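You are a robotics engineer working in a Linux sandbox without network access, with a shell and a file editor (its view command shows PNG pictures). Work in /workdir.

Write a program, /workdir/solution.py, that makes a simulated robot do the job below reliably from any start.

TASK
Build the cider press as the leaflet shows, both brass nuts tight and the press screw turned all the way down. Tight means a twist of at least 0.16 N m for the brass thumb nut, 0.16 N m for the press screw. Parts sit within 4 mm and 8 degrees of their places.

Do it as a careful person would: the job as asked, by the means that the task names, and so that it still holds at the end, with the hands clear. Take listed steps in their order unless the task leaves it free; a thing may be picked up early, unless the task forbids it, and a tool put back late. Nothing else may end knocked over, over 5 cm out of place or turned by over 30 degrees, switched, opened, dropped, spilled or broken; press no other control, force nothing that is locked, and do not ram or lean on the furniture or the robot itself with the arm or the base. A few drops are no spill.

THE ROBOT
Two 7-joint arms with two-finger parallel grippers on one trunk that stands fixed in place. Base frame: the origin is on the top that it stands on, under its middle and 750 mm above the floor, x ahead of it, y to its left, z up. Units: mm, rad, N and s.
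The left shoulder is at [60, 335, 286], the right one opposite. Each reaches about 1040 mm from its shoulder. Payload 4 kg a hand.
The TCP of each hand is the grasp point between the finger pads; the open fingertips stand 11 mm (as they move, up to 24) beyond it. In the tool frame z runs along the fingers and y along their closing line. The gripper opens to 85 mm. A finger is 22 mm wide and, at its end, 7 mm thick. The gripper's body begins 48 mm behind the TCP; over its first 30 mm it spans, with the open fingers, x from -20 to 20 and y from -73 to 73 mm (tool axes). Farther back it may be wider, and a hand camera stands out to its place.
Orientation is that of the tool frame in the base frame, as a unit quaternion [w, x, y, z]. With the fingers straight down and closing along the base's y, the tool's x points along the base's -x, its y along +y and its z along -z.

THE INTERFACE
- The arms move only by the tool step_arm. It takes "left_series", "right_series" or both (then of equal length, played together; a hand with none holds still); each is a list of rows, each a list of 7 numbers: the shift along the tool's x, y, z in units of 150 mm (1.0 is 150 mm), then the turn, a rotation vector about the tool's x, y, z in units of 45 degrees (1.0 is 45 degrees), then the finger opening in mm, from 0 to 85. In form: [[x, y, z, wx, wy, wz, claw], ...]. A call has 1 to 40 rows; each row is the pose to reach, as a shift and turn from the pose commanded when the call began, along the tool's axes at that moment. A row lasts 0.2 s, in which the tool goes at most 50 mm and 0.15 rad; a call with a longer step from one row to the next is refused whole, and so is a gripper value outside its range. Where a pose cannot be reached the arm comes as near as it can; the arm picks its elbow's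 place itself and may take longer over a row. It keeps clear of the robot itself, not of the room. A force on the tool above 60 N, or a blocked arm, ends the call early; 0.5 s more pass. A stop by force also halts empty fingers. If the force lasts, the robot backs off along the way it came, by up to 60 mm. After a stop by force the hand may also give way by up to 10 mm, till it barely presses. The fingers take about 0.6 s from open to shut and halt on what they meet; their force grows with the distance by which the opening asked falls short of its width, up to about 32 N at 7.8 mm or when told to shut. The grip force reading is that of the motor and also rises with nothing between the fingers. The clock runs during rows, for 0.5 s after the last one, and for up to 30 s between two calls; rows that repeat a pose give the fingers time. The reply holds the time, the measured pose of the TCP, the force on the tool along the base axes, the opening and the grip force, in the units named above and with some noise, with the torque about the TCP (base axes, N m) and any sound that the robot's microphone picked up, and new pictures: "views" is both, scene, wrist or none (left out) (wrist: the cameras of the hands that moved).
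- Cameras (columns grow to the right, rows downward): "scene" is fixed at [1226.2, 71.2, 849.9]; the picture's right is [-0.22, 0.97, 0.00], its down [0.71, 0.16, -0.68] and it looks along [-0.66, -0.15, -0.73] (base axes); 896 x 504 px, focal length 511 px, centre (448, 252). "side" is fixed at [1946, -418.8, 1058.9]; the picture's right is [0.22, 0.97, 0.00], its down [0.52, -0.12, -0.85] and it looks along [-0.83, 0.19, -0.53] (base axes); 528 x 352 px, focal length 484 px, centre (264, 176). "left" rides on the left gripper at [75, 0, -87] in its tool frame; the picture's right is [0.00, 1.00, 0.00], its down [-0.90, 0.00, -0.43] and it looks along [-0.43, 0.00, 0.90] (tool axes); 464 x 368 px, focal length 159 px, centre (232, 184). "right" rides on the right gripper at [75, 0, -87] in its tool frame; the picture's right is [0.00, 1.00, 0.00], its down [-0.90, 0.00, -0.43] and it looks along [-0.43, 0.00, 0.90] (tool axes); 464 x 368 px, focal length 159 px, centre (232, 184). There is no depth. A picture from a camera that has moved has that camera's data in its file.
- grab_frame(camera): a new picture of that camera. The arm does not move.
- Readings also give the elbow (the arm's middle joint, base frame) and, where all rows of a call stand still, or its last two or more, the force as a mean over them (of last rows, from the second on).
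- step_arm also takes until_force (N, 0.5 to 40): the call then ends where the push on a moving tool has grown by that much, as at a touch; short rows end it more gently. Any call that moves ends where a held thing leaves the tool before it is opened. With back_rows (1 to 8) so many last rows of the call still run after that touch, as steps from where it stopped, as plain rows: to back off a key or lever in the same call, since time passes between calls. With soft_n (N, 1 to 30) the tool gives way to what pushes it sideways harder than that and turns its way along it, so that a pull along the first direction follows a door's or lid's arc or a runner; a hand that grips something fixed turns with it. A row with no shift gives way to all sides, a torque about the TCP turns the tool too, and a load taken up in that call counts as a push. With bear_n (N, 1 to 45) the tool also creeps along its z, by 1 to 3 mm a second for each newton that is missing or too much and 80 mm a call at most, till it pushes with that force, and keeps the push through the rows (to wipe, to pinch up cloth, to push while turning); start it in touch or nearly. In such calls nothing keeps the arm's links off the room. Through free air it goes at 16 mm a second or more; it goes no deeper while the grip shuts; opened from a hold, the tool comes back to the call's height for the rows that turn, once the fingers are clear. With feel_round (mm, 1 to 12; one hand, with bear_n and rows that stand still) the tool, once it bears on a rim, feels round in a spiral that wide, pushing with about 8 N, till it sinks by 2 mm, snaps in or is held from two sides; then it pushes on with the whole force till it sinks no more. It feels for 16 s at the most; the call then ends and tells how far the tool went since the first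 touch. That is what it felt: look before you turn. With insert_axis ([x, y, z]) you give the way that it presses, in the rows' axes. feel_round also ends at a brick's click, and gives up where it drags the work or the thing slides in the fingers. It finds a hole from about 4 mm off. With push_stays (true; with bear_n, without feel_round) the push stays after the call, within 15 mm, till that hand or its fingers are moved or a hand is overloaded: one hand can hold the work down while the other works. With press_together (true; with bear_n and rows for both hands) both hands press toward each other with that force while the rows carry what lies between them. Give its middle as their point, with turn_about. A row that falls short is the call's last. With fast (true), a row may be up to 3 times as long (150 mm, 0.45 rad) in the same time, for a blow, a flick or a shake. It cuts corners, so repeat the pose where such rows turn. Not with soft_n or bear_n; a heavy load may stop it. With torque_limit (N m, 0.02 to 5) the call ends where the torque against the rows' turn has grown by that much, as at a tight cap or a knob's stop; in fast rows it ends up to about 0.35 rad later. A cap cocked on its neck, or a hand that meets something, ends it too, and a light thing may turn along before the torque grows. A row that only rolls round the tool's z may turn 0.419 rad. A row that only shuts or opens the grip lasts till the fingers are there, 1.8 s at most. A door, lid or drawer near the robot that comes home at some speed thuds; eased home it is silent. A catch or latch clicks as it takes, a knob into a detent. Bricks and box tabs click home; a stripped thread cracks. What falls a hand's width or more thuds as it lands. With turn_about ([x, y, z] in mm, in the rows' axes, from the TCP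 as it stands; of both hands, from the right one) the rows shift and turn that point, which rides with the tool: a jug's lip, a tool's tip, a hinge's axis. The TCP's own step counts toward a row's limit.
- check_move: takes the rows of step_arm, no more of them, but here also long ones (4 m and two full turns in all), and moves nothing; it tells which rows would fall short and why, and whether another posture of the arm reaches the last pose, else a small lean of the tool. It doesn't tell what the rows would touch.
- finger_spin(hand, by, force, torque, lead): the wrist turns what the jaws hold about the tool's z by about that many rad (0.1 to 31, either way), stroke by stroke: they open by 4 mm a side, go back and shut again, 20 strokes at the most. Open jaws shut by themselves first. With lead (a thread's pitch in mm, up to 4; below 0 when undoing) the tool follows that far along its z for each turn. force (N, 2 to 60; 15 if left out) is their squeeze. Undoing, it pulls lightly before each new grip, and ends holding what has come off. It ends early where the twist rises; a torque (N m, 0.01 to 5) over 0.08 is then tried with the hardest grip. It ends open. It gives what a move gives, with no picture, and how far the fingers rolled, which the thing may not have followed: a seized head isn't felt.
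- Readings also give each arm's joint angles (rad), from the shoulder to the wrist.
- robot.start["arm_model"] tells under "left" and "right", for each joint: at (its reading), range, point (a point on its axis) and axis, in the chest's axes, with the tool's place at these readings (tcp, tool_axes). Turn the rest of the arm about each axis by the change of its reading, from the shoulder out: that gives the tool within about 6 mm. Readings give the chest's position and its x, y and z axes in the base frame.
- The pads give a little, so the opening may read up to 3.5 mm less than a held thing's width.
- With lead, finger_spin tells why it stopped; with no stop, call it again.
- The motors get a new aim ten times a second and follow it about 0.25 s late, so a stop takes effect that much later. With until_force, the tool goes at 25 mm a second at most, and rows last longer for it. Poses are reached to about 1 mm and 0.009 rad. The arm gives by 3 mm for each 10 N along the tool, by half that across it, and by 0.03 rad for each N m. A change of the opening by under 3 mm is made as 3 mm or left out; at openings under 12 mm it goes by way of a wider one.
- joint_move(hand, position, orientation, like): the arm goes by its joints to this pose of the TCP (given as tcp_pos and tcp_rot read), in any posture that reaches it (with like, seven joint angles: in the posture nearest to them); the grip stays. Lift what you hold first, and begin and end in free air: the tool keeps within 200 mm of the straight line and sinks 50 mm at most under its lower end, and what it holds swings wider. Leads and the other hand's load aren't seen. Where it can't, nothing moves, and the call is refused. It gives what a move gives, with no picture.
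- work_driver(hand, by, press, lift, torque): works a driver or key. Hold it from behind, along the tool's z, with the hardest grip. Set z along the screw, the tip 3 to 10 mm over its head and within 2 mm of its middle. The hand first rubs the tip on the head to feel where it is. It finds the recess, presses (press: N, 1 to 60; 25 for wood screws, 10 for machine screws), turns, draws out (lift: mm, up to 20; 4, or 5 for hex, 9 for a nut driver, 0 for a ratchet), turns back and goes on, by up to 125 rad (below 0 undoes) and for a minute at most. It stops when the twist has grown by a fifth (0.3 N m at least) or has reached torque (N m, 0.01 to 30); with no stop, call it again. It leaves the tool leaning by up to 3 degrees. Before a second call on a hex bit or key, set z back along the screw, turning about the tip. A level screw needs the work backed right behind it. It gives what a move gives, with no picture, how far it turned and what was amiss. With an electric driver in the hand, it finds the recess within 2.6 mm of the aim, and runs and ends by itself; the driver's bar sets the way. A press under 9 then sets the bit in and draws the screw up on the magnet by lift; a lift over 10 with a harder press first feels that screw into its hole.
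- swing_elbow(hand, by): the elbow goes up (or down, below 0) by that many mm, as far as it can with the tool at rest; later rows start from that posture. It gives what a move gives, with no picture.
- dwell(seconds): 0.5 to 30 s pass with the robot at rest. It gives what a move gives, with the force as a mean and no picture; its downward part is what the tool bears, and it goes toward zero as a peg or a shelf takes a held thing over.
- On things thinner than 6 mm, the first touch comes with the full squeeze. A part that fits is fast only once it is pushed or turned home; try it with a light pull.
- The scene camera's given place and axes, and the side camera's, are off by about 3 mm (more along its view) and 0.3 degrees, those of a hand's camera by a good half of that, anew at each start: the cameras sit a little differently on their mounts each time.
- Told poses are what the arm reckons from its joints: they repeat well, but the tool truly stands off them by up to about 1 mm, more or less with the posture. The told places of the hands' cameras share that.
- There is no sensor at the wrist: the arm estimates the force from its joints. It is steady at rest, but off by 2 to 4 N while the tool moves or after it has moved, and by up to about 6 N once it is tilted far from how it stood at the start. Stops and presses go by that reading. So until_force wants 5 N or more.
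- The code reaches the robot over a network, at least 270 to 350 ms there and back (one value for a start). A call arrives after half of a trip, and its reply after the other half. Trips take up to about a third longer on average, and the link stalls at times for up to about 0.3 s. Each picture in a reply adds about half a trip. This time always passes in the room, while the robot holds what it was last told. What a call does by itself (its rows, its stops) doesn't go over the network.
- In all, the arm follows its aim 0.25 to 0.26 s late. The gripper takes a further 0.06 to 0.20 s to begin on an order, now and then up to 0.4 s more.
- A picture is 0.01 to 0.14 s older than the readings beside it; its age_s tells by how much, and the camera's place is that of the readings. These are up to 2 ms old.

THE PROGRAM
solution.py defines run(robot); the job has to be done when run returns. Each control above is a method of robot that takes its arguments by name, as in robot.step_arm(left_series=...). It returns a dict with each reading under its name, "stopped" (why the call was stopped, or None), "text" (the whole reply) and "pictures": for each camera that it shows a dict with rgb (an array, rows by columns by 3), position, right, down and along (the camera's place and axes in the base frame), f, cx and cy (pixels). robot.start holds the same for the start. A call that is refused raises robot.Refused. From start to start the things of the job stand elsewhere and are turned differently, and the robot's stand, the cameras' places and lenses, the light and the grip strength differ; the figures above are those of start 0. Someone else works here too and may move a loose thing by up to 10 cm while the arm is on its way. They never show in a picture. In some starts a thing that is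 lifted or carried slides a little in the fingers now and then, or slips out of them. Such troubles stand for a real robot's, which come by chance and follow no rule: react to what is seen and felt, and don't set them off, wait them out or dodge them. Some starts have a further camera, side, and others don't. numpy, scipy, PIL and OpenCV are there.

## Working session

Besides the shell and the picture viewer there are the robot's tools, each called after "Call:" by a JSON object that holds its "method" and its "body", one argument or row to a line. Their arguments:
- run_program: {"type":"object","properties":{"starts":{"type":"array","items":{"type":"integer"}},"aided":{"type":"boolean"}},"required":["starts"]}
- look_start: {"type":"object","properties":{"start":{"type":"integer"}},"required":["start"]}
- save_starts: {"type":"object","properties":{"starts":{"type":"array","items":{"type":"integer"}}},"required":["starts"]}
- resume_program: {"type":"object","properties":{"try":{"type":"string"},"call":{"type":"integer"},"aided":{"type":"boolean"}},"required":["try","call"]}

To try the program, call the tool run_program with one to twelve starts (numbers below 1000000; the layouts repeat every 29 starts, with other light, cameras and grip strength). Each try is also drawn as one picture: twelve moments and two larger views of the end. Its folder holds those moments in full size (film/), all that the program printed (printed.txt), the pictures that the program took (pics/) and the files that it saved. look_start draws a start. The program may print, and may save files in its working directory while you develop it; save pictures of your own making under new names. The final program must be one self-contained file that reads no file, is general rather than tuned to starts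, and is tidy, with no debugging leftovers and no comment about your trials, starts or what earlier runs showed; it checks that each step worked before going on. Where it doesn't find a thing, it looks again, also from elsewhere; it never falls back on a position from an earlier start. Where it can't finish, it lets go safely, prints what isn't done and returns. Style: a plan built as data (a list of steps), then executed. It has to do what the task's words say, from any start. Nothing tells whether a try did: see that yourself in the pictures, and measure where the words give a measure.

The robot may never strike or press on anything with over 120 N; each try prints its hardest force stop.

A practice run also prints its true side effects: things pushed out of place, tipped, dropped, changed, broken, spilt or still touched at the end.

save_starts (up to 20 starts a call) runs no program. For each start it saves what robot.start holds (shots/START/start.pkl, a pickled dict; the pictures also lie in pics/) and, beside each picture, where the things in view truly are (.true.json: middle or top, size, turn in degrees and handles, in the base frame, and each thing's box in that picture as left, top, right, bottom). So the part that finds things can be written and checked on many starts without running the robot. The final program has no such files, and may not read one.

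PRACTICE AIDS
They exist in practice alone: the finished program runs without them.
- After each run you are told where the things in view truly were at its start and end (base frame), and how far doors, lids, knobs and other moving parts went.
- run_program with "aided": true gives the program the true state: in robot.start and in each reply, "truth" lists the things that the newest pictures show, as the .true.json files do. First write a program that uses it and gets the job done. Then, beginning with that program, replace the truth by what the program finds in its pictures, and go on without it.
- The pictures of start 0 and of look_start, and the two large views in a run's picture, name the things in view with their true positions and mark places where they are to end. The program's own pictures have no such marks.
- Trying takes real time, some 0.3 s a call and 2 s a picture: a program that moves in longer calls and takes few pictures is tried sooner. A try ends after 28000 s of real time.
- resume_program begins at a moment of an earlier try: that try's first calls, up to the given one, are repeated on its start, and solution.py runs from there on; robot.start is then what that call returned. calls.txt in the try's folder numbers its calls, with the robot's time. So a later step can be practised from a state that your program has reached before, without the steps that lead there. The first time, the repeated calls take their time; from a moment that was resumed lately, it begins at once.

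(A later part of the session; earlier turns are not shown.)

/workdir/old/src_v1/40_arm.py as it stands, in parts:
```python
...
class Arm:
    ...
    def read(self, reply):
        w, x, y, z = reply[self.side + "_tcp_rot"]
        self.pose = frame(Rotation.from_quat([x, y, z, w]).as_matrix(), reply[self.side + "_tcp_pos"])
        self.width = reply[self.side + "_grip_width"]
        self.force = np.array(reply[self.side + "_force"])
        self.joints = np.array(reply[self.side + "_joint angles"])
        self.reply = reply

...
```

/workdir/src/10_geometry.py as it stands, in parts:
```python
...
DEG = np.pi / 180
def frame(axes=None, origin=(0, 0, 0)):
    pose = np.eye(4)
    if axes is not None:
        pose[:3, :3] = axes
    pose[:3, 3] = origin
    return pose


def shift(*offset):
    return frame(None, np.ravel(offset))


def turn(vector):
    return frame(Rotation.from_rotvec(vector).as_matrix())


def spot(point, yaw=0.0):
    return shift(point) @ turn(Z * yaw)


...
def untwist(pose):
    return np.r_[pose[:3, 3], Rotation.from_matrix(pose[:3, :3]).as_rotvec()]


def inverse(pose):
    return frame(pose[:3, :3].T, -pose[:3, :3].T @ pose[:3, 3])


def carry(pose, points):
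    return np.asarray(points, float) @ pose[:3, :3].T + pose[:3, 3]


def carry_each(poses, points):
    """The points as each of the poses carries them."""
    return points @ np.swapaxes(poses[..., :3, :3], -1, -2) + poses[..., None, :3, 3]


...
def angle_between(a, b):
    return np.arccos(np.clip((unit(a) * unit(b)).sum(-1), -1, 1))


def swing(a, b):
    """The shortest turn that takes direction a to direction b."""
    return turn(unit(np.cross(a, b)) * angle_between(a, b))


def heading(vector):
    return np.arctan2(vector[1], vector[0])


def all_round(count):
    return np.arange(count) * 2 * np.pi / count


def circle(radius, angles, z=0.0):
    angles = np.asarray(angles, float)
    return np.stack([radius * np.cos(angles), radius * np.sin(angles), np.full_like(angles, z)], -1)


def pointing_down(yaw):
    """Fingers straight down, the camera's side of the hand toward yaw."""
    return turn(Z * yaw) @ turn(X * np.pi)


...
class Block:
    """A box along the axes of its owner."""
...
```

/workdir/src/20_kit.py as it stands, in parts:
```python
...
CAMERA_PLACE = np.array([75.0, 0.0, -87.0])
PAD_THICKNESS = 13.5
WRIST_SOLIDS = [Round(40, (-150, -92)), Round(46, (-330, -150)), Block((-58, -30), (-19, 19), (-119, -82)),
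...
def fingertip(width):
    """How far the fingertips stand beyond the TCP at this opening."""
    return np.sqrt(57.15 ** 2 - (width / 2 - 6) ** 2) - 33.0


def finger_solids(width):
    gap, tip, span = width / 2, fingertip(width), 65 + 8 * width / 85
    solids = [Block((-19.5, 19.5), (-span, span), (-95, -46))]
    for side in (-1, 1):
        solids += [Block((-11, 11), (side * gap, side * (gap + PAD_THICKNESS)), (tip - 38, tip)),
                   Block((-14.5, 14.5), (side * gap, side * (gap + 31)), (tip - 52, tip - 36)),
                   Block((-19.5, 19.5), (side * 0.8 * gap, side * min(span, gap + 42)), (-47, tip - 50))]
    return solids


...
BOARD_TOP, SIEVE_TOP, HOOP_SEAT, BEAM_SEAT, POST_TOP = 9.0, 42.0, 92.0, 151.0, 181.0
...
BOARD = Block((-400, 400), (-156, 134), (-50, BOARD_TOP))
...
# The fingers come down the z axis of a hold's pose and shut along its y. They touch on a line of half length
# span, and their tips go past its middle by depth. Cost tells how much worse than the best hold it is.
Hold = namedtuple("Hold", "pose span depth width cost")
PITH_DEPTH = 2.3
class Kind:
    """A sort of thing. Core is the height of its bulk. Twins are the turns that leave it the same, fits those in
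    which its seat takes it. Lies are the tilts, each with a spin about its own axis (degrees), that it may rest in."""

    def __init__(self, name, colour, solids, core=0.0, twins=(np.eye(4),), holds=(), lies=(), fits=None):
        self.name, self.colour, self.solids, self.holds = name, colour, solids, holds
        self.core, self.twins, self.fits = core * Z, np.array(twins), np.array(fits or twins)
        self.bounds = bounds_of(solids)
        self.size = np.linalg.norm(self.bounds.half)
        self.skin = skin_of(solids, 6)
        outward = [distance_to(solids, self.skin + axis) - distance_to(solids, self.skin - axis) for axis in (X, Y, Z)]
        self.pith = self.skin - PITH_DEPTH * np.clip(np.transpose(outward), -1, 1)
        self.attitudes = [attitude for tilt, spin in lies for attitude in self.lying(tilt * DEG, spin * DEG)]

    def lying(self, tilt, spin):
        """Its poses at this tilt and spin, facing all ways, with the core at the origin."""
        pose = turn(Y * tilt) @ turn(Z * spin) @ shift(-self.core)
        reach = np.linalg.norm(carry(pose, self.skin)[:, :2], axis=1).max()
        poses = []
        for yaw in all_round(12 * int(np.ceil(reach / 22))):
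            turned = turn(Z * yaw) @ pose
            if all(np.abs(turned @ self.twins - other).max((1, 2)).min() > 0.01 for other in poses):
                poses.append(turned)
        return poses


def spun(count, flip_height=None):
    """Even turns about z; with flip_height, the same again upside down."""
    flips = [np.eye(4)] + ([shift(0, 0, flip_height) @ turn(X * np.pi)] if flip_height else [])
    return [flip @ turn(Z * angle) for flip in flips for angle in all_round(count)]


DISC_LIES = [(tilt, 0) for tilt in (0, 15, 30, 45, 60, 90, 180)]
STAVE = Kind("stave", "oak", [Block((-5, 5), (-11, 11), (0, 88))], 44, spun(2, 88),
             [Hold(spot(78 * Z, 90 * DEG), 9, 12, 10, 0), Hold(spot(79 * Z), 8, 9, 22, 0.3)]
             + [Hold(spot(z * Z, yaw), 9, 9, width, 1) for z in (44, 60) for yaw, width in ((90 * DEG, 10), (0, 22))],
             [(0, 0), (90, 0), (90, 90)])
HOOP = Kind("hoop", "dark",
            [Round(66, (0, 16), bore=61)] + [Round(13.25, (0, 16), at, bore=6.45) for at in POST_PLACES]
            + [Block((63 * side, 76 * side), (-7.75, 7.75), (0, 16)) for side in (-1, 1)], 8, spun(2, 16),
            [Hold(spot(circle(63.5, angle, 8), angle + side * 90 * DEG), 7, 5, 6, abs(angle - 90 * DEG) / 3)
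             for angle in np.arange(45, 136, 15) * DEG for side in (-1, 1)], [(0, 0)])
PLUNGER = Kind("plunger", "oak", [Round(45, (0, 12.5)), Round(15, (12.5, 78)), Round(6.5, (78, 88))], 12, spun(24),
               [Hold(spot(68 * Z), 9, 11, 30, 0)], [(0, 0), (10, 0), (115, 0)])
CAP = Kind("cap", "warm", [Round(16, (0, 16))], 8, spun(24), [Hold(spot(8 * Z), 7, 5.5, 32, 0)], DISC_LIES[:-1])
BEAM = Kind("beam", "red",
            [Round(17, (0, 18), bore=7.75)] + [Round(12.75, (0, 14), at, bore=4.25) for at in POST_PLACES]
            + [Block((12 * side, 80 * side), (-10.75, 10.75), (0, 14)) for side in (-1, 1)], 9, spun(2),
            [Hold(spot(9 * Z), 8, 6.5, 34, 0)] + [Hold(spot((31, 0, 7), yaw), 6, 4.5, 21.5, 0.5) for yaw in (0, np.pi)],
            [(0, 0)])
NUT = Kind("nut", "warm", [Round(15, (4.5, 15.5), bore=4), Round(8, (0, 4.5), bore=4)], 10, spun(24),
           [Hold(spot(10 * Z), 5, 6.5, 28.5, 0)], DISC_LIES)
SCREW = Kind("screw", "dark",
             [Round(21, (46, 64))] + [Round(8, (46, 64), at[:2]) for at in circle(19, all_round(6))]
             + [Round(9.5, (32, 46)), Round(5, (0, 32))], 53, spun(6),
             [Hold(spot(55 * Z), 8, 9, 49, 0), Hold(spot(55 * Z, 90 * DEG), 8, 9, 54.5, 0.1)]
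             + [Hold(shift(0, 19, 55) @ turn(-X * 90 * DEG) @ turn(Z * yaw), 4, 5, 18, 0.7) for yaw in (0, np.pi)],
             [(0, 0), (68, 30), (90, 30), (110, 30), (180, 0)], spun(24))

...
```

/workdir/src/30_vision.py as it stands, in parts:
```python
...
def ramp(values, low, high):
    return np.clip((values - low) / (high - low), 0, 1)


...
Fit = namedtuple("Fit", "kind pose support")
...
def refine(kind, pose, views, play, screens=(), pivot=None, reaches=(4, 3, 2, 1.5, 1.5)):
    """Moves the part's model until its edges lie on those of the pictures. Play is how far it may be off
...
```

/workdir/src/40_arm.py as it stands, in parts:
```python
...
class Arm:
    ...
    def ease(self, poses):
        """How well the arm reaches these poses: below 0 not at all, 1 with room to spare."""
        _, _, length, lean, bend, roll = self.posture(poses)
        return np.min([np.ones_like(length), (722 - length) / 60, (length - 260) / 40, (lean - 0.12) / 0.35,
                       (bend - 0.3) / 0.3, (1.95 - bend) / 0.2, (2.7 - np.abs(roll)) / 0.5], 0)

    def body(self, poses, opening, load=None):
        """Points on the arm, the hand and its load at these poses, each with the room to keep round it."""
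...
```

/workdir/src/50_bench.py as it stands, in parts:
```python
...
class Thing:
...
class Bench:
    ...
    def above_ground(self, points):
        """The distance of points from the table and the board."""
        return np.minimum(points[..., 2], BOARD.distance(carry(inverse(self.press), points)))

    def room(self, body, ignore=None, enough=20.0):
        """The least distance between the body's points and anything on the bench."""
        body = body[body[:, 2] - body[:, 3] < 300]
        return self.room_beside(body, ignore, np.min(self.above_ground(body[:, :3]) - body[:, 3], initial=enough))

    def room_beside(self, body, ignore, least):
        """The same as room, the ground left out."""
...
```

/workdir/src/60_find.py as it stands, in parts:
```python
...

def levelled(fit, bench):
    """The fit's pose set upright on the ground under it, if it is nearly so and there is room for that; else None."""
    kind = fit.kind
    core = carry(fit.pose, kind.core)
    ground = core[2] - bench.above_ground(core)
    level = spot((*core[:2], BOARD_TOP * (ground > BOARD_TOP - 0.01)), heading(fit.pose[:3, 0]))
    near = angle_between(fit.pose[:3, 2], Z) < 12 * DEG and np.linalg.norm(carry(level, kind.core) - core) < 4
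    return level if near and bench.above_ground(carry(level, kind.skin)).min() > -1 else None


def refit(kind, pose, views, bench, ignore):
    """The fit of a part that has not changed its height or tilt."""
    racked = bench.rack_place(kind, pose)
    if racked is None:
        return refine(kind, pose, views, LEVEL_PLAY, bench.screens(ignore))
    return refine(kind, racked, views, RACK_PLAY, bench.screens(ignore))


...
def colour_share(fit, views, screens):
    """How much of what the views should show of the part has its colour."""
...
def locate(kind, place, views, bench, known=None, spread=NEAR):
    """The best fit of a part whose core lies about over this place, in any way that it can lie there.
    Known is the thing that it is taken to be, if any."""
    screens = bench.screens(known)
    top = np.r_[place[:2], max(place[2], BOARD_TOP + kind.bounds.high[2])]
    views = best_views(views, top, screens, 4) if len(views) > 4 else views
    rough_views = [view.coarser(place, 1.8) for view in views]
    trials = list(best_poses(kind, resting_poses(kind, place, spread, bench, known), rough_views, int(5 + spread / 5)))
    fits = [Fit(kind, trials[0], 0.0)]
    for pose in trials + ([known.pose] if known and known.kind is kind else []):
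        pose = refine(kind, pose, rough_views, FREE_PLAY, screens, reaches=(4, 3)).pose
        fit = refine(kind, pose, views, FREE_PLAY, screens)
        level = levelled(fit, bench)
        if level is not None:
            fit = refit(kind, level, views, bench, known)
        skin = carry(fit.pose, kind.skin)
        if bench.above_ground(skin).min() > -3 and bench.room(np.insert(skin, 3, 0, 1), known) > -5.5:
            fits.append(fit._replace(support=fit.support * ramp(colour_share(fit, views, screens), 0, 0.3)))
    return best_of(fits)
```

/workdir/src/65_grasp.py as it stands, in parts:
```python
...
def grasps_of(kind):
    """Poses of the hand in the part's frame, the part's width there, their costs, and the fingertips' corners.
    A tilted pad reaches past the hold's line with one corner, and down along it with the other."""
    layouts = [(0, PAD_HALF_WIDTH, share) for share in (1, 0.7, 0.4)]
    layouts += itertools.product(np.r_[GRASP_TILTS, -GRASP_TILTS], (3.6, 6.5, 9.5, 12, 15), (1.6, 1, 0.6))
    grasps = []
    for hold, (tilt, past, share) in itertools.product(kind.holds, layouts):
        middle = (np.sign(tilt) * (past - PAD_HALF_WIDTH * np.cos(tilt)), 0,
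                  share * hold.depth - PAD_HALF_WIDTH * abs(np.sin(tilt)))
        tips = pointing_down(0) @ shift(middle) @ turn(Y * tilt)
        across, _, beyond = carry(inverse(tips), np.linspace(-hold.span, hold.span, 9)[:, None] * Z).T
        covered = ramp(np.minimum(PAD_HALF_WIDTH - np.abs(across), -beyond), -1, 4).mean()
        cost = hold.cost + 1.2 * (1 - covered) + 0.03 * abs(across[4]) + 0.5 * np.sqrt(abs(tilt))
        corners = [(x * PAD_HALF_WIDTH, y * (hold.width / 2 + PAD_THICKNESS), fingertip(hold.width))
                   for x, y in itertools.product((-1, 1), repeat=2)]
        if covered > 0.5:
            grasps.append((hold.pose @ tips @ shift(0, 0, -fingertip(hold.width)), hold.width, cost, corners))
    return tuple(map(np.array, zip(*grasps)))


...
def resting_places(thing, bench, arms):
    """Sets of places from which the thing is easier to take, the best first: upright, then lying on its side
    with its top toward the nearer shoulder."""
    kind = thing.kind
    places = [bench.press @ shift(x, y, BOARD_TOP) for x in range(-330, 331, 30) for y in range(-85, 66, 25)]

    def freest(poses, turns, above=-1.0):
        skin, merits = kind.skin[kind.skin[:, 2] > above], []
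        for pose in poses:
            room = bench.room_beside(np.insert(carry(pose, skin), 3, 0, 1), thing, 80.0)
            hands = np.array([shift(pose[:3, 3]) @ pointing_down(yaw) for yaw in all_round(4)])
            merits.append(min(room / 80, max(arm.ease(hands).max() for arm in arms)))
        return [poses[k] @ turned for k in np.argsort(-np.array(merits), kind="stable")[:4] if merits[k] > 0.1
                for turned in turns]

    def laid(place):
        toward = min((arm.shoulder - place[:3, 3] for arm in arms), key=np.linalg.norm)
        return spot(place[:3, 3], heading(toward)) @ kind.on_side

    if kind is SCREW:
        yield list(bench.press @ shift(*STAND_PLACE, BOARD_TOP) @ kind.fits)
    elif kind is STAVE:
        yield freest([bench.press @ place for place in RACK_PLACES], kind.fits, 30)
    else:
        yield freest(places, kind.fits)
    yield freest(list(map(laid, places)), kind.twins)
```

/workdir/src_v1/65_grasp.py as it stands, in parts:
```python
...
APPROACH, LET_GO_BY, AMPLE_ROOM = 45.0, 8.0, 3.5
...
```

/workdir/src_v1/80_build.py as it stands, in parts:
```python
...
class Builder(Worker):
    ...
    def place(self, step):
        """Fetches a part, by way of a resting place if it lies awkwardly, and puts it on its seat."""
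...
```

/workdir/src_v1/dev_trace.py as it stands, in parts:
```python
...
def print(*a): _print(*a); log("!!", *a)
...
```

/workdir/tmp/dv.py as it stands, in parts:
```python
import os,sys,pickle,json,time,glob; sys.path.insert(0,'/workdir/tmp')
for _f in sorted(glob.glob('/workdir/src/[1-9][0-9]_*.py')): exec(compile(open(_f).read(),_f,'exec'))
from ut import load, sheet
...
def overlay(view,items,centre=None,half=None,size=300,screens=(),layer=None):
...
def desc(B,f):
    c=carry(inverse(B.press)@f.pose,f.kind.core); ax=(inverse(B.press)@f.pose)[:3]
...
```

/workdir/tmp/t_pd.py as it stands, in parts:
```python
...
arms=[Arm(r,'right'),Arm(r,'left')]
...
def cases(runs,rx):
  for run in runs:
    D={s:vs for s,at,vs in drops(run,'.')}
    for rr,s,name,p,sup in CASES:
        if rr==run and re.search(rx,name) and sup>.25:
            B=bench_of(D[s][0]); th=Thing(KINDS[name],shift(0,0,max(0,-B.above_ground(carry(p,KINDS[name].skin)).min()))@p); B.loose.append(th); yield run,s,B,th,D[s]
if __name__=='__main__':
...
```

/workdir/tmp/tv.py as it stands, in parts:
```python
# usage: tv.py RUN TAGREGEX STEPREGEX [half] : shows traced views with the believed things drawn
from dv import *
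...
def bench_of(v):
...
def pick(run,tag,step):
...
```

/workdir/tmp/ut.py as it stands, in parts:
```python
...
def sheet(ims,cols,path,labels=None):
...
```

```bash
cd /workdir && cat > tmp/ed.py <<'EOF'
import glob
def sub(a, b, n=1):
    hits=[(p,open(p).read()) for p in sorted(glob.glob('/workdir/src/[1-9][0-9]_*.py'))]
    total=sum(s.count(a) for p,s in hits)
    assert total==n,(a[:80],total)
    for p,s in hits:
        if a in s: open(p,'w').write(s.replace(a,b))
def swap(start, end, new):
    """replace from the start marker up to (not including) the end marker (None: end of file)"""
    hits=[(p,open(p).read()) for p in sorted(glob.glob('/workdir/src/[1-9][0-9]_*.py'))]
    hits=[(p,s) for p,s in hits if start in s]
    assert len(hits)==1 and hits[0][1].count(start)==1,(start,len(hits))
    p,s=hits[0]; i=s.index(start); j=len(s) if end is None else s.index(end,i+1)
    open(p,'w').write(s[:i]+new+s[j:])
EOF
cd tmp && python - <<'EOF'
from ed import *
sub('PAD_THICKNESS = 13.5','PAD_HALF_WIDTH, PAD_THICKNESS = 11.0, 13.5')
sub('Block((-11, 11), (side * gap, side * (gap + PAD_THICKNESS)), (tip - 38, tip))','Block((-PAD_HALF_WIDTH, PAD_HALF_WIDTH), (side * gap, side * (gap + PAD_THICKNESS)), (tip - 38, tip))')
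sub('''             + [Hold(spot(z * Z, yaw), 9, 9, width, 1) for z in (44, 60) for yaw, width in ((90 * DEG, 10), (0, 22))],
             [(0, 0), (90, 0), (90, 90)])''','''             + [Hold(spot(z * Z, yaw), 3, 6, width, 1 + (80 - z) / 50)
                for z in (44, 60, 72, 81) for yaw, width in ((90 * DEG, 10), (0, 22))],
             [(0, 0), (90, 0), (90, 90)])''')
sub('''    which its seat takes it. Lies are the tilts, each with a spin about its own axis (degrees), that it may rest in."""''',
'''    which its seat takes it. Lies are the tilts, each with a spin about its own axis (degrees), that it may rest in;
    the last is how it is laid on its side."""''')
sub('''        self.attitudes = [attitude for tilt, spin in lies for attitude in self.lying(tilt * DEG, spin * DEG)]

    def lying(self, tilt, spin):
        """Its poses at this tilt and spin, facing all ways, with the core at the origin."""
        pose = turn(Y * tilt) @ turn(Z * spin) @ shift(-self.core)
''','''        lies = [turn(Y * tilt * DEG) @ turn(Z * spin * DEG) @ shift(-self.core) for tilt, spin in lies]
        self.attitudes = [attitude for lie in lies for attitude in self.facing_all_ways(lie)]
        self.on_side = shift(0, 0, -carry(lies[-1], self.skin)[:, 2].min()) @ lies[-1]

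    def facing_all_ways(self, pose):
''')
sub('holds=(), lies=(), fits=None','holds=(), lies=((0, 0),), fits=None')
sub('DISC_LIES = [(tilt, 0) for tilt in (0, 15, 30, 45, 60, 90, 180)]','DISC_LIES = [(tilt, 0) for tilt in (180, 0, 15, 30, 45, 60, 90)]\nFACE_ON = turn(-X * 90 * DEG)')
sub('''[Hold(spot(68 * Z), 9, 11, 30, 0)], [(0, 0), (10, 0), (115, 0)])''','''[Hold(spot(68 * Z), 9, 11, 30, 0), Hold(spot(48 * Z), 9, 11, 30, 0.5)], [(0, 0), (10, 0), (111, 0)])''')
sub('''spun(24), [Hold(spot(8 * Z), 7, 5.5, 32, 0)], DISC_LIES[:-1])''','''spun(24),
           [Hold(spot(8 * Z), 7, 5.5, 32, 0), Hold(spot(8 * Z) @ FACE_ON, 4, 5, 16, 1)], DISC_LIES[1:])''')
sub('''           [Hold(spot(10 * Z), 5, 6.5, 28.5, 0)], DISC_LIES)''','''           [Hold(spot(10 * Z), 5, 6.5, 28.5, 0), Hold(spot(10 * Z) @ turn(X * np.pi), 5, 4, 28.5, 0.2),
            Hold(spot(7.75 * Z) @ FACE_ON, 4, 5, 15.5, 1)], DISC_LIES)''')
sub('''shift(0, 19, 55) @ turn(-X * 90 * DEG) @ turn(Z * yaw)''','''shift(0, 19, 55) @ FACE_ON @ turn(Z * yaw)''')
sub('''[(0, 0), (68, 30), (90, 30), (110, 30), (180, 0)]''','''[(0, 0), (180, 0), (110, 30), (68, 30), (90, 30)]''')
sub(''' for side in (-1, 1)], [(0, 0)])''',''' for side in (-1, 1)])''')
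sub('''for yaw in (0, np.pi)],
            [(0, 0)])''','''for yaw in (0, np.pi)])''')
sub('''        skin = carry(fit.pose, kind.skin)
        if bench.above_ground(skin).min() > -3 and bench.room(np.insert(skin, 3, 0, 1), known) > -5.5:
            fits.append(fit._replace(support=fit.support * ramp(colour_share(fit, views, screens), 0, 0.3)))
''','''        skin = carry(fit.pose, kind.skin)
        sunk = max(-bench.above_ground(skin).min(), 0)
        if sunk < 3 and bench.room(np.insert(skin, 3, 0, 1), known) > -5.5:
            support = fit.support * ramp(colour_share(fit, views, screens), 0, 0.3)
            fits.append(Fit(kind, shift(0, 0, sunk) @ fit.pose, support))
''')
EOF
python -c "
from dv import *
for k in (STAVE,HOOP,PLUNGER,CAP,BEAM,NUT,SCREW): print(k.name,len(grasps_of(k)[0]))"
(timeout 550 python t_pd.py . 022_start0 022_start2  > o1.txt 2>&1 &  timeout 550 python t_pd.py . 022_start3 022_start5 022_start8 > o2.txt 2>&1; wait); cat o1.txt o2.txt | grep -v " t[0-9] .*OK 0s"
```

```text
stave 1614
hoop 1778
plunger 374
cap 264
beam 399
nut 393
screw 620
0 stave(-112.3,75.0,20.2 t90 a-95 y-5.0) r w10 z8 36/54 OK 1s
0 stave(-219.2,40.0,24.9 t79 a131 y151.6) NONE 4s
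0 stave(-305.6,-55.0,21.6 t89 a89 y178.8) NONE 2s
0 stave(-193.1,-70.7,35.4 t79 a7 y9.2) r w22 z81 19/60 OK 1s
0 stave(-322.9,24.9,20.3 t90 a90 y-180.0) NONE 0s
0 cap(118.4,-74.4,25.3 t95 a26 y-150.4) NONE 3s
0 nut(281.7,-7.1,14.7 t179 a123 y-180.0) NONE 0s
0 screw(-63.9,19.6,69.1 t124 a72 y-179.6) r w18 z55 44/60 -> t90 l w54 z49 43/47 OK 1s
2 stave(13.7,-2.3,46.1 t90 a165 y-13.8) NONE 5s
2 stave(-98.2,104.5,20.4 t90 a-112 y-22.5) r w10 z20 30/60 -> t180 r w10 z22 0/0 OK 1s
2 stave(-322.4,-78.6,20.3 t90 a-90 y0.3) r w10 z88 15/15 -> t90 r w10 z74 43/47 OK 2s
2 plunger(-189.5,149.5,46.1 t111 a-149 y45.6) l w30 z68 36/39 -> t111 r w30 z40 59/60 -> t0 l w30 z57 0/0 OK 6s
2 cap(17.4,-50.9,49.1 t2 a-102 y-28.8) r w32 z4 2/0 OK 1s
2 nut(161.5,-88.9,14.9 t178 a-141 y-180.0) NONE 0s
3 stave(-110.3,11.6,52.3 t19 a-29 y-29.1) r w22 z68 39/20 -> t0 l w10 z66 0/0 OK 27s
3 stave(-76.8,-14.4,70.7 t0 a-100 y-84.2) r w22 z72 10/10 -> t0 l w10 z66 0/0 OK 13s
3 cap(-1.9,-0.8,48.2 t2 a-149 y149.4) NONE 17s
3 screw(-207.3,-84.5,34.3 t67 a-86 y-29.0) r w49 z59 27/60 OK 1s
5 stave(19.8,38.3,46.4 t90 a78 y94.5) r w22 z73 36/54 -> t0 r w10 z61 10/10 OK 5s
5 stave(-39.5,45.2,47.0 t90 a-174 y123.6) NONE 7s
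5 stave(-181.4,-28.3,14.2 t90 a166 y76.3) NONE 0s
5 stave(20.8,34.5,46.3 t90 a77 y32.1) r w22 z73 43/47 OK 1s
5 stave(-104.3,-100.6,16.3 t90 a165 y-103.1) NONE 0s
5 stave(24.3,38.0,46.4 t89 a78 y48.9) r w22 z73 35/54 -> t0 l w10 z66 0/0 OK 5s
5 stave(-30.5,-20.8,85.4 t0 a-131 y-50.1) r w10 z75 20/20 OK 2s
5 hoop(77.0,34.5,38.6 t15 a24 y61.1) r w6 z2 7/10 OK 1s
5 nut(293.0,-68.6,14.9 t179 a-118 y180.0) NONE 0s
5 nut(84.1,-90.9,23.8 t90 a165 y-105.2) r w16 z8 5/25 -> t90 r w28 z11 50/40 -> t0 l w28 z4 0/0 OK 2s
8 stave(-27.7,95.3,32.1 t113 a85 y-84.0) r w22 z46 20/47 -> t180 r w10 z27 10/10 OK 7s
8 stave(4.5,2.5,46.5 t90 a16 y102.3) NONE 7s
8 stave(-182.1,11.6,20.1 t90 a169 y-101.1) NONE 0s
8 stave(-191.2,-8.4,26.1 t93 a-6 y-143.0) l w22 z28 27/60 OK 2s
8 stave(-181.5,8.2,14.3 t90 a-1 y13.1) NONE 0s
8 stave(-58.0,-21.0,48.4 t70 a5 y34.2) r w22 z60 14/60 OK 7s
8 hoop(19.9,6.3,112.2 t40 a141 y154.7) r w6 z3 40/0 OK 1s
8 plunger(-56.1,41.2,66.5 t39 a175 y155.0) l w30 z57 39/0 OK 0s
```

```bash
cd /workdir/tmp && cat > t_pd3.py <<'EOF'
from t_pd import *
for run,s,B,th,vs in cases(['022_start5','022_start8'],'stave'):
    c=carry(inverse(B.press),th.core)
    if c[2]>22: continue
    print(desc(B,th)); print((inverse(B.press)@th.pose)[:3])
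    grasps,widths,costs,corners=grasps_of(th.kind)
    picks=th.pose@th.kind.twins@grasps[:,None]
    g=B.above_ground(carry_each(picks,corners[:,None])).min(-1); lean=angle_between(picks[...,:3,2],-Z)/DEG
    for w in (10,22):
        for l in range(0,80,10):
            m=(widths[:,None]==w)&(abs(lean-l)<5)
            if m.any(): print(w,l,g[m].max().round(1),end=' | ')
    print()
EOF
python t_pd3.py
```

```text
stave(-181.4,-28.3,14.2 t90 a166 y76.3)
[[   0.     -0.24   -0.97 -138.63]
 [   0.02   -0.97    0.24  -38.69]
 [  -1.     -0.02   -0.     14.22]]
22 0 1.1 | 22 20 -1.8 | 22 30 -1.8 | 22 40 -1.8 | 22 50 -4.8 | 22 60 -1.8 | 22 70 1.1 | 
stave(-104.3,-100.6,16.3 t90 a165 y-103.1)
[[  -0.04    0.26   -0.96  -61.89]
 [  -0.18    0.95    0.26 -112.2 ]
 [   0.98    0.19    0.01   15.96]]
22 10 -0.6 | 22 20 -3.3 | 22 30 -3.4 | 22 40 -3.4 | 22 50 -6.3 | 22 60 -3.4 | 22 70 -0.6 | 
stave(-182.1,11.6,20.1 t90 a169 y-101.1)
[[  -0.12    0.16   -0.98 -139.02]
 [  -0.62    0.76    0.2     2.81]
 [   0.77    0.64    0.01   19.87]]
10 50 -5.3 | 10 60 -8.9 | 10 70 -7.1 | 22 40 -7.1 | 22 50 -9.3 | 22 60 -11.6 | 22 70 -7.0 | 
stave(-181.5,8.2,14.3 t90 a-1 y13.1)
[[   0.01    0.01    1.   -225.51]
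 [   0.      1.     -0.01    8.77]
 [  -1.      0.      0.01   14.02]]
22 0 1.9 | 22 10 -0.9 | 22 20 -1.3 | 22 30 -1.0 | 22 40 -1.0 | 22 50 -3.9 | 22 60 -1.0 | 22 70 1.9 | 
```

```bash
cd /workdir/tmp && python - <<'EOF'
from ed import *
sub('Hold(spot(z * Z, yaw), 3, 6, width, 1 + (80 - z) / 50)','Hold(spot(z * Z, yaw), 3, 14, width, 1 + (80 - z) / 50)')
swap('def levelled(fit, bench):','def refit(','''def levelled(fit, bench):
    """The fit's pose set flat on the ground under it, if it is nearly so and there is room for that; else None."""
    kind, core = fit.kind, carry(fit.pose, fit.kind.core)
    axes = fit.pose[:3, :3].T[0 if kind is STAVE else 2:]
    up = max(np.r_[axes, -axes], key=lambda axis: axis[2])
    level = swing(up, Z) @ frame(fit.pose[:3, :3]) @ shift(-kind.core)
    ground = BOARD_TOP * (core[2] - bench.above_ground(core) > BOARD_TOP - 0.01)
    level = shift(*core[:2], ground - carry(level, kind.skin)[:, 2].min()) @ level
    near = angle_between(up, Z) < 12 * DEG and abs(carry(level, kind.core)[2] - core[2]) < 4
    return level if near and bench.above_ground(carry(level, kind.skin)).min() > -1 else None


''')
swap('    def laid(place):','    if kind is SCREW:\n        yield list','''    def laid(place, yaw):
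        toward = min((arm.shoulder - place[:3, 3] for arm in arms), key=np.linalg.norm)
        return spot(place[:3, 3], heading(toward) + yaw) @ kind.on_side

''')
sub('''    yield freest(list(map(laid, places)), kind.twins)
''','''    for yaw in (0, 90 * DEG, -90 * DEG):
        yield freest([laid(place, yaw) for place in places], kind.twins)
''')
sub('''then lying on its side
    with its top toward the nearer shoulder."""''','''then lying on its side
    with its top toward the nearer shoulder, or across that."""''')
EOF
sed -i 's/th=Thing(KINDS\[name\],shift/lv=levelled(Fit(KINDS[name],p,1),B); p=p if lv is None else lv; th=Thing(KINDS[name],shift/' t_pd.py
(timeout 550 python t_pd.py 'stave|nut' 022_start0 022_start2  > o1.txt 2>&1 &  timeout 550 python t_pd.py 'stave|nut' 022_start3 022_start5 022_start8 > o2.txt 2>&1; wait); cat o1.txt o2.txt | grep -v " t[0-9] .*OK [01]s"
```

```text
0 stave(-112.3,75.0,20.0 t90 a-95 y-5.0) r w10 z12 36/54 OK 1s
0 stave(-219.2,40.0,24.9 t79 a131 y151.6) NONE 6s
0 stave(-305.6,-55.0,20.0 t90 a89 y178.7) NONE 6s
0 stave(-193.1,-70.7,35.4 t79 a7 y9.2) r w22 z77 19/60 OK 2s
0 stave(-322.9,24.9,20.3 t90 a90 y-180.0) NONE 1s
2 stave(13.7,-2.3,46.1 t90 a165 y-13.8) NONE 8s
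2 stave(-98.2,104.5,20.0 t90 a-112 y-22.5) r w10 z32 30/60 -> t180 r w10 z22 0/0 OK 2s
2 stave(-322.4,-78.6,20.0 t90 a-90 y0.3) NONE 3s
3 stave(-110.3,11.6,52.3 t19 a-29 y-29.1) r w22 z68 39/20 -> t0 l w10 z66 0/0 OK 34s
3 stave(-76.8,-14.4,70.7 t0 a-100 y-84.2) r w22 z72 10/10 -> t0 l w10 z66 0/0 OK 15s
5 stave(19.8,38.3,46.4 t90 a78 y94.5) r w22 z73 36/54 -> t0 r w10 z61 10/10 OK 6s
5 stave(-39.5,45.2,47.0 t90 a-174 y123.6) NONE 9s
5 stave(-181.4,-28.3,14.0 t90 a166 y-103.7) NONE 1s
5 stave(20.8,34.5,46.3 t90 a77 y32.1) r w22 z73 43/47 OK 1s
5 stave(-104.3,-100.6,14.0 t90 a165 y76.9) NONE 0s
5 stave(24.3,38.0,46.4 t89 a78 y48.9) r w22 z75 42/47 OK 2s
5 stave(-30.5,-20.8,85.4 t0 a-131 y-50.1) r w10 z75 20/20 OK 2s
5 nut(84.1,-90.9,23.8 t90 a165 y-105.2) r w16 z8 5/25 -> t90 r w28 z11 50/40 -> t0 l w28 z4 0/0 OK 2s
8 stave(-27.7,95.3,32.1 t113 a85 y-84.0) r w22 z11 8/60 -> t180 r w10 z27 10/10 OK 9s
8 stave(4.5,2.5,46.5 t90 a16 y102.3) NONE 10s
8 stave(-182.1,11.6,20.1 t90 a169 y-101.1) NONE 1s
8 stave(-191.2,-8.4,26.1 t93 a-6 y-143.0) l w22 z32 27/60 OK 1s
8 stave(-181.5,8.2,14.0 t90 a-1 y-166.9) NONE 1s
8 stave(-58.0,-21.0,48.4 t70 a5 y34.2) r w22 z56 14/60 OK 9s
```

```bash
cd /workdir/tmp && grep -h "nut(" o1.txt o2.txt | grep t18; cat > t_pd3.py <<'EOF'
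from t_pd import *
for run,s,B,th,vs in cases(['022_start5','022_start8'],'stave'):
    c=carry(inverse(B.press),th.core)
    if c[2]>15: continue
    print(desc(B,th))
    grasps,widths,costs,corners=grasps_of(th.kind)
    picks=th.pose@th.kind.twins@grasps[:,None]
    g=B.above_ground(carry_each(picks,corners[:,None])).min(-1); lean=angle_between(picks[...,:3,2],-Z)/DEG
    for l in range(0,80,10):
        m=(abs(lean-l)<5)
        if m.any():
            ok=np.argwhere(m&(g>.7))
            r=[(round(B.room(arms[0].body([picks[a,b]],22),th,3.5),1),round(B.room(arms[0].body([picks[a,b]],31),None,3.5),1),round(max(A.ease(picks[a,b]) for A in arms),2)) for a,b in ok]
            print('  ',l,g[m].max().round(1),len(ok),max(r,default=None))
EOF
python t_pd3.py
```

```text
0 nut(281.7,-7.1,14.5 t180 a-57 y-180.0) l w28 z4 60/30 -> t90 r w28 z13 30/60 -> t0 l w28 z4 0/0 OK 1s
2 nut(161.5,-88.9,14.5 t180 a39 y-179.9) l w28 z4 60/30 -> t90 r w28 z13 30/60 -> t0 l w28 z4 0/0 OK 1s
5 nut(293.0,-68.6,14.5 t180 a62 y-180.0) l w28 z4 60/30 -> t90 r w28 z13 30/60 -> t0 l w28 z4 0/0 OK 1s
stave(-181.4,-28.3,14.0 t90 a166 y-103.7)
   0 1.4 44 (np.float64(1.4), np.float64(2.0), np.float64(1.0))
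   20 1.4 16 (np.float64(1.4), np.float64(2.0), np.float64(1.0))
   30 -1.5 0 None
   40 -1.5 0 None
   50 -1.5 0 None
   60 -1.5 0 None
   70 -1.5 0 None
stave(-104.3,-100.6,14.0 t90 a165 y76.9)
   0 1.4 44 (np.float64(1.4), np.float64(2.0), np.float64(1.0))
   20 1.4 16 (np.float64(1.4), np.float64(2.0), np.float64(1.0))
   30 -1.5 0 None
   40 -1.5 0 None
   50 -1.5 0 None
   60 -1.5 0 None
   70 -1.5 0 None
stave(-181.5,8.2,14.0 t90 a-1 y-166.9)
   0 1.4 44 (np.float64(1.4), np.float64(-0.7), np.float64(1.0))
   10 1.4 8 (np.float64(-2.3), np.float64(-2.5), np.float64(1.0))
   20 1.4 8 (np.float64(-10.5), np.float64(-10.5), np.float64(1.0))
   30 -1.5 0 None
   40 -1.5 0 None
   50 -1.5 0 None
   60 -1.5 0 None
   70 -1.5 0 None
```

```bash
cd /workdir/tmp && python - <<'EOF'
from ed import *
sub('''# span, and their tips go past its middle by depth. Cost tells how much worse than the best hold it is.
Hold = namedtuple("Hold", "pose span depth width cost")''','''# span, or as far to its sides as girth, and their tips go past its middle by depth. Cost tells how much worse
# than the best hold it is.
Hold = namedtuple("Hold", "pose span depth width cost girth", defaults=(0.0,))''')
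sub('Hold(spot(z * Z, yaw), 3, 14, width, 1 + (80 - z) / 50)','Hold(spot(z * Z, yaw), 3, 14, width, 1 + (80 - z) / 50, 3)')
sub('''        across, _, beyond = carry(inverse(tips), np.linspace(-hold.span, hold.span, 9)[:, None] * Z).T
''','''        line = np.linspace(-hold.span, hold.span, 9)[:, None] * Z - np.sign(tilt) * hold.girth * X
        across, _, beyond = carry(inverse(tips), line).T
''')
EOF
python t_pd3.py | head -8
(timeout 550 python t_pd.py 'stave' 022_start0 022_start2  > o1.txt 2>&1 &  timeout 550 python t_pd.py 'stave' 022_start3 022_start5 022_start8 > o2.txt 2>&1; wait); cat o1.txt o2.txt | grep -v "(.* t[0-9] a.*OK [01]s"
```

```text
stave(-181.4,-28.3,14.0 t90 a166 y-103.7)
   0 1.4 44 (np.float64(1.4), np.float64(2.0), np.float64(1.0))
   20 1.4 32 (np.float64(1.4), np.float64(2.0), np.float64(1.0))
   30 1.4 16 (np.float64(1.4), np.float64(1.7), np.float64(1.0))
   40 1.4 32 (np.float64(1.4), np.float64(-1.2), np.float64(0.9))
   50 1.4 16 (np.float64(-5.9), np.float64(-5.5), np.float64(0.65))
   60 1.4 16 (np.float64(-11.3), np.float64(-11.3), np.float64(0.58))
   70 1.4 32 (np.float64(-14.3), np.float64(-14.3), np.float64(0.57))
0 stave(-112.3,75.0,20.0 t90 a-95 y-5.0) r w10 z12 36/54 OK 1s
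0 stave(-219.2,40.0,24.9 t79 a131 y151.6) l w22 z77 19/60 -> t0 l w10 z66 0/0 OK 6s
0 stave(-305.6,-55.0,20.0 t90 a89 y178.7) NONE 8s
0 stave(-193.1,-70.7,35.4 t79 a7 y9.2) r w22 z77 19/60 OK 1s
0 stave(-322.9,24.9,20.3 t90 a90 y-180.0) NONE 1s
2 stave(13.7,-2.3,46.1 t90 a165 y-13.8) NONE 9s
2 stave(-98.2,104.5,20.0 t90 a-112 y-22.5) r w10 z32 30/60 -> t180 r w10 z22 0/0 OK 3s
2 stave(-322.4,-78.6,20.0 t90 a-90 y0.3) NONE 4s
3 stave(-110.3,11.6,52.3 t19 a-29 y-29.1) r w22 z68 39/20 -> t0 l w10 z66 0/0 OK 39s
3 stave(-76.8,-14.4,70.7 t0 a-100 y-84.2) r w22 z72 10/10 -> t0 l w10 z66 0/0 OK 18s
5 stave(19.8,38.3,46.4 t90 a78 y94.5) r w22 z73 36/54 -> t0 r w10 z61 10/10 OK 8s
5 stave(-39.5,45.2,47.0 t90 a-174 y123.6) l w22 z32 30/60 -> t180 r w10 z27 10/10 OK 11s
5 stave(-181.4,-28.3,14.0 t90 a166 y-103.7) NONE 1s
5 stave(20.8,34.5,46.3 t90 a77 y32.1) r w22 z73 43/47 OK 1s
5 stave(-104.3,-100.6,14.0 t90 a165 y76.9) r w22 z12 36/54 OK 0s
5 stave(24.3,38.0,46.4 t89 a78 y48.9) r w22 z75 42/47 OK 2s
5 stave(-30.5,-20.8,85.4 t0 a-131 y-50.1) r w10 z75 20/20 OK 2s
8 stave(-27.7,95.3,32.1 t113 a85 y-84.0) r w22 z12 13/54 -> t180 r w10 z27 10/10 OK 10s
8 stave(4.5,2.5,46.5 t90 a16 y102.3) NONE 12s
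8 stave(-182.1,11.6,20.1 t90 a169 y-101.1) NONE 1s
8 stave(-191.2,-8.4,26.1 t93 a-6 y-143.0) l w22 z32 27/60 OK 2s
8 stave(-181.5,8.2,14.0 t90 a-1 y-166.9) NONE 1s
8 stave(-58.0,-21.0,48.4 t70 a5 y34.2) r w22 z56 14/60 OK 10s
```

```bash
cd /workdir/tmp && python - <<'EOF'
from ed import *
# ---- kit: all ways of lying on the side
sub('''    the last is how it is laid on its side."""''','''    at the last tilt it is laid on its side."""''')
swap('        lies = [turn(Y * tilt * DEG) @ turn(Z * spin * DEG)','    def facing_all_ways','''        poses = [turn(Y * tilt * DEG) @ turn(Z * spin * DEG) @ shift(-self.core) for tilt, spin in lies]
        self.attitudes = [attitude for pose in poses for attitude in self.facing_all_ways(pose)]
        self.on_side = [shift(0, 0, -carry(pose, self.skin)[:, 2].min()) @ pose
                        for pose, (tilt, _) in zip(poses, lies) if tilt == lies[-1][0]]

''')
swap('    def laid(place, yaw):','    if kind is SCREW:\n        yield list','''    def laid(place, yaw):
        toward = min((arm.shoulder - place[:3, 3] for arm in arms), key=np.linalg.norm)
        return spot(place[:3, 3], heading(toward) + yaw)

''')
sub('''    for yaw in (0, 90 * DEG, -90 * DEG):
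        yield freest([laid(place, yaw) for place in places], kind.twins)
''','''    for yaw, lying in itertools.product((0, 90 * DEG, -90 * DEG), kind.on_side):
        yield freest([laid(place, yaw) @ lying for place in places], kind.twins)


def plan_drag(thing, bench, arms):
    """How to slide a hemmed-in thing to where it can be taken, with the shut fingertips pressed on it:
    the arm, the hand's pose on the thing, and the shift. None if there is no way."""
    skin = np.insert(carry(thing.pose, thing.kind.skin), 3, 0, 1)
    hemmed = min(bench.room_beside(skin, thing, 2.0), 2.0)
    hands = [shift(thing.top + fingertip(0) * Z) @ pointing_down(yaw) for yaw in all_round(12)]
    ways = list(circle(1, heading(thing.pose[:3, 2]) + all_round(8)))
    for distance in range(30, 200, 20):
        for way in list(ways):
            track = [shift(way * along) for along in np.arange(0, distance + 20, 5)]
            ends = [Thing(thing.kind, step @ thing.pose) for step in track[-4:]]
            if (min(bench.room_beside(skin + step[:, 3] * (1, 1, 1, 0), thing, 2.0) for step in track) < hemmed - 1.5
                    or BOARD.distance(carry(inverse(bench.press), ends[-1].core * (1, 1, 0))) > -5):
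                ways = [other for other in ways if other is not way]
            elif bench.without(thing, plan_transfer, ends[0], ends[0].pose[None], bench, arms):
                for arm, hand in sorted(itertools.product(arms, hands), key=lambda pair: -pair[0].ease(pair[1])):
                    poses = np.array([step @ hand for step in track[::4]] + [shift(0, 0, APPROACH) @ hand])
                    if arm.ease(poses).min() > 0 and bench.room(arm.body(poses, 0), thing) > -0.5:
                        return arm, hand, track[-1]
    return None
''')
EOF
cat > t_h2.py <<'EOF'
from tv import *
ims=[];lab=[]
for run in ('021_start7','021_start1','021_start0','021_start2'):
    v=pick(run,'place','hoop')[0]; B=bench_of(v); L=v.d['load']; hand=v.hand[0]
    pads=hand@shift(0,0,fingertip(L[2])-8); p0=hand@L[1]
    for play,reaches in (((1.5,.3,1e-2,1e-3,.02,1e-3),(4,3,2,1.5,1.5)),((1.5,.3,.5,.03,.02,.03),(4,3,2,1.5,1.5)),((1.5,.3,.5,.03,.02,.03),(7,5,4,3,2,1.5,1.5)),((1.5,.3,1e-2,.03,.02,.03),(7,5,4,3,2,1.5,1.5))):
        f=refine(HOOP,p0,[v],play,pivot=pads,reaches=reaches)
        d=untwist(inverse(pads)@f.pose@inverse(p0)@pads)
        print(run,'s%.2f'%f.support,d[:3],d[3:]/DEG,'ears',(carry(f.pose,[[86,0,0],[-86,0,0]])-carry(p0,[[86,0,0],[-86,0,0]])).round(1).tolist())
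    ims.append(overlay(v,[(HOOP,f.pose)],size=700,half=170,centre=carry(p0,[0,0,8]))); lab.append(run)
sheet(ims[:2],2,'a.png',lab)
EOF
python t_h2.py; for s in 7 1 0 2; do grep -A14 "== put the hoop" ../runs/021_start$s/log.txt | grep -v "off\|locate" | cut -c1-120 | head -9; done
```

```text
021_start7 s0.26 [1.01 0.49 0.  ] [-0.01 -1.92  0.01] ears [[0.7, 0.0, -2.9], [0.8, 0.1, 2.9]]
021_start7 s0.41 [-0.7   0.43  0.44] [-1.56 -0.68  1.15] ears [[2.1, -1.6, -3.2], [-0.3, 0.9, -1.2]]
021_start7 s0.60 [-0.37  0.53  0.37] [-2.5  -0.32  0.82] ears [[2.0, -1.4, -3.6], [0.3, 0.3, -2.7]]
021_start7 s0.59 [-0.37  0.54  0.  ] [-2.67 -0.4   0.83] ears [[2.1, -1.5, -3.5], [0.3, 0.3, -2.4]]
021_start1 s0.39 [ 1.5  -0.34  0.  ] [ 0.02 -0.19 -0.01] ears [[0.8, 1.3, -0.3], [0.8, 1.3, 0.3]]
021_start1 s0.51 [-0.04 -0.26  0.36] [ 0.27 -0.78 -1.05] ears [[-0.7, 2.0, -1.8], [1.5, -0.2, 0.5]]
021_start1 s0.51 [-0.03 -0.26  0.35] [ 0.28 -0.79 -1.04] ears [[-0.7, 2.0, -1.9], [1.5, -0.2, 0.5]]
021_start1 s0.62 [ 0.25 -0.24  0.  ] [ 1.39 -0.48 -0.8 ] ears [[-0.6, 2.0, -2.3], [1.1, 0.3, -0.8]]
021_start0 s0.49 [-0.39 -0.21  0.  ] [ 0.02 -0.91 -0.01] ears [[-0.6, -0.3, -1.4], [-0.6, -0.3, 1.4]]
021_start0 s0.53 [-0.59 -0.06  0.24] [ 0.44 -0.31 -0.2 ] ears [[-0.7, 0.0, -1.2], [-0.2, -0.4, -0.2]]
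021_start0 s0.64 [-0.31 -0.07  0.16] [1.42 0.   0.06] ears [[-0.5, -0.0, -1.7], [-0.6, 0.1, -1.7]]
021_start0 s0.64 [-0.29 -0.08  0.  ] [ 1.5  -0.03  0.07] ears [[-0.5, -0.0, -1.7], [-0.7, 0.1, -1.6]]
021_start2 s0.35 [0.12 0.18 0.  ] [-0.01 -2.01  0.01] ears [[-0.2, -0.5, -3.0], [-0.1, -0.3, 3.0]]
021_start2 s0.46 [-0.36 -0.04  0.16] [-1.44 -0.45  0.38] ears [[0.6, -0.7, -2.4], [-0.2, 0.1, -1.1]]
021_start2 s0.63 [-0.08 -0.07  0.09] [-2.43 -0.03  0.14] ears [[0.6, -0.5, -2.8], [0.3, -0.2, -2.7]]
021_start2 s0.63 [-0.08 -0.06  0.  ] [-2.47 -0.04  0.14] ears [[0.6, -0.6, -2.8], [0.3, -0.2, -2.7]]
== put the hoop over the posts  #180 612s
  plan left w6 tip [ -0.  -63.5   6. ] lean 0/0 ease 1.00/1.00 -> hoop(0.0,0.0,120.0 t0 a0 y-0.0) 1.4s
  take_hold hoop sup 0.67 d [-0.07  0.59  0.  ] [-0.   -0.    0.09] 1
  width 5.9
  see_load hoop sup 0.26 d [0.82 0.49 0.02] [-0.01 -1.92  0.01] 1
  sieve [-0.52 -0.94 -0.8 ]
  feel touch [  0.44  -0.98 141.51] left 34.4 F [-1.8, -0.7, -0.9]
  feel touch [  0.72  -1.42 140.35] left 33.1 F [-1.4, 2.1, -0.5]
  feel touch [  0.26  -1.42 139.84] left 33.2 F [-0.9, 1.6, -1.2]
== put the hoop over the posts  #193 659s
  plan left w6 tip [ 0.  63.5  6. ] lean 0/0 ease 1.00/1.00 -> hoop(0.0,0.0,120.0 t0 a0 y0.0) 1.4s
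  take_hold hoop sup 0.66 d [ 0.51 -0.01  0.  ] [-0.   -0.    0.05] 1
  width 6.1
  see_load hoop sup 0.39 d [ 1.49 -0.34  0.02] [ 0.02 -0.19 -0.01] 1
  sieve [-0.54  0.06  0.31]
  feel touch [  1.02  -0.16 143.98] left 36.8 F [0.7, 0.3, -1.2]
  feel touch [  1.41  -0.53 141.14] left 33.9 F [1.9, 2.9, -2.0]
  feel touch [  1.28  -0.28 139.18] left 32.5 F [-2.8, 4.8, -0.2]
== put the hoop over the posts  #192 663s
  plan left w6 tip [ 0.  63.5  6. ] lean 0/0 ease 1.00/1.00 -> hoop(0.0,0.0,120.0 t0 a0 y-0.0) 1.4s
  take_hold hoop sup 0.72 d [-0.18 -0.05 -0.  ] [-0.    0.    0.05] 1
  width 6.1
  see_load hoop sup 0.49 d [-0.47 -0.21  0.02] [ 0.02 -0.91 -0.01] 1
  sieve [ 0.22 -0.31  0.25]
  feel free [  0.38  -0.56 109.75] left 2.4 F [0.5, -0.7, 3.4]
  see_seated hoop sup 0.65 d [-0.09  0.48  0.  ] [-0.86  0.2  -0.16] 1
== put the plunger in  #208 718s
== put the hoop over the posts  #190 665s
  plan left w6 tip [ -0.  -63.5   6. ] lean 0/0 ease 1.00/1.00 -> hoop(0.0,0.0,120.0 t0 a0 y0.0) 1.4s
  take_hold hoop sup 0.69 d [-0.36  0.11 -0.  ] [-0.   -0.    0.01] 1
  width 5.9
  see_load hoop sup 0.35 d [-0.1   0.19  0.01] [-0.01 -2.01  0.01] 1
  sieve [-0.12  0.31 -0.5 ]
  feel free [  1.02   0.55 108.63] left 1.5 F [-1.1, 1.9, 0.1]
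  see_seated hoop sup 0.62 d [-0.03 -0.05  0.  ] [0.81 0.29 0.66] 1
== put the plunger in  #206 724s
```

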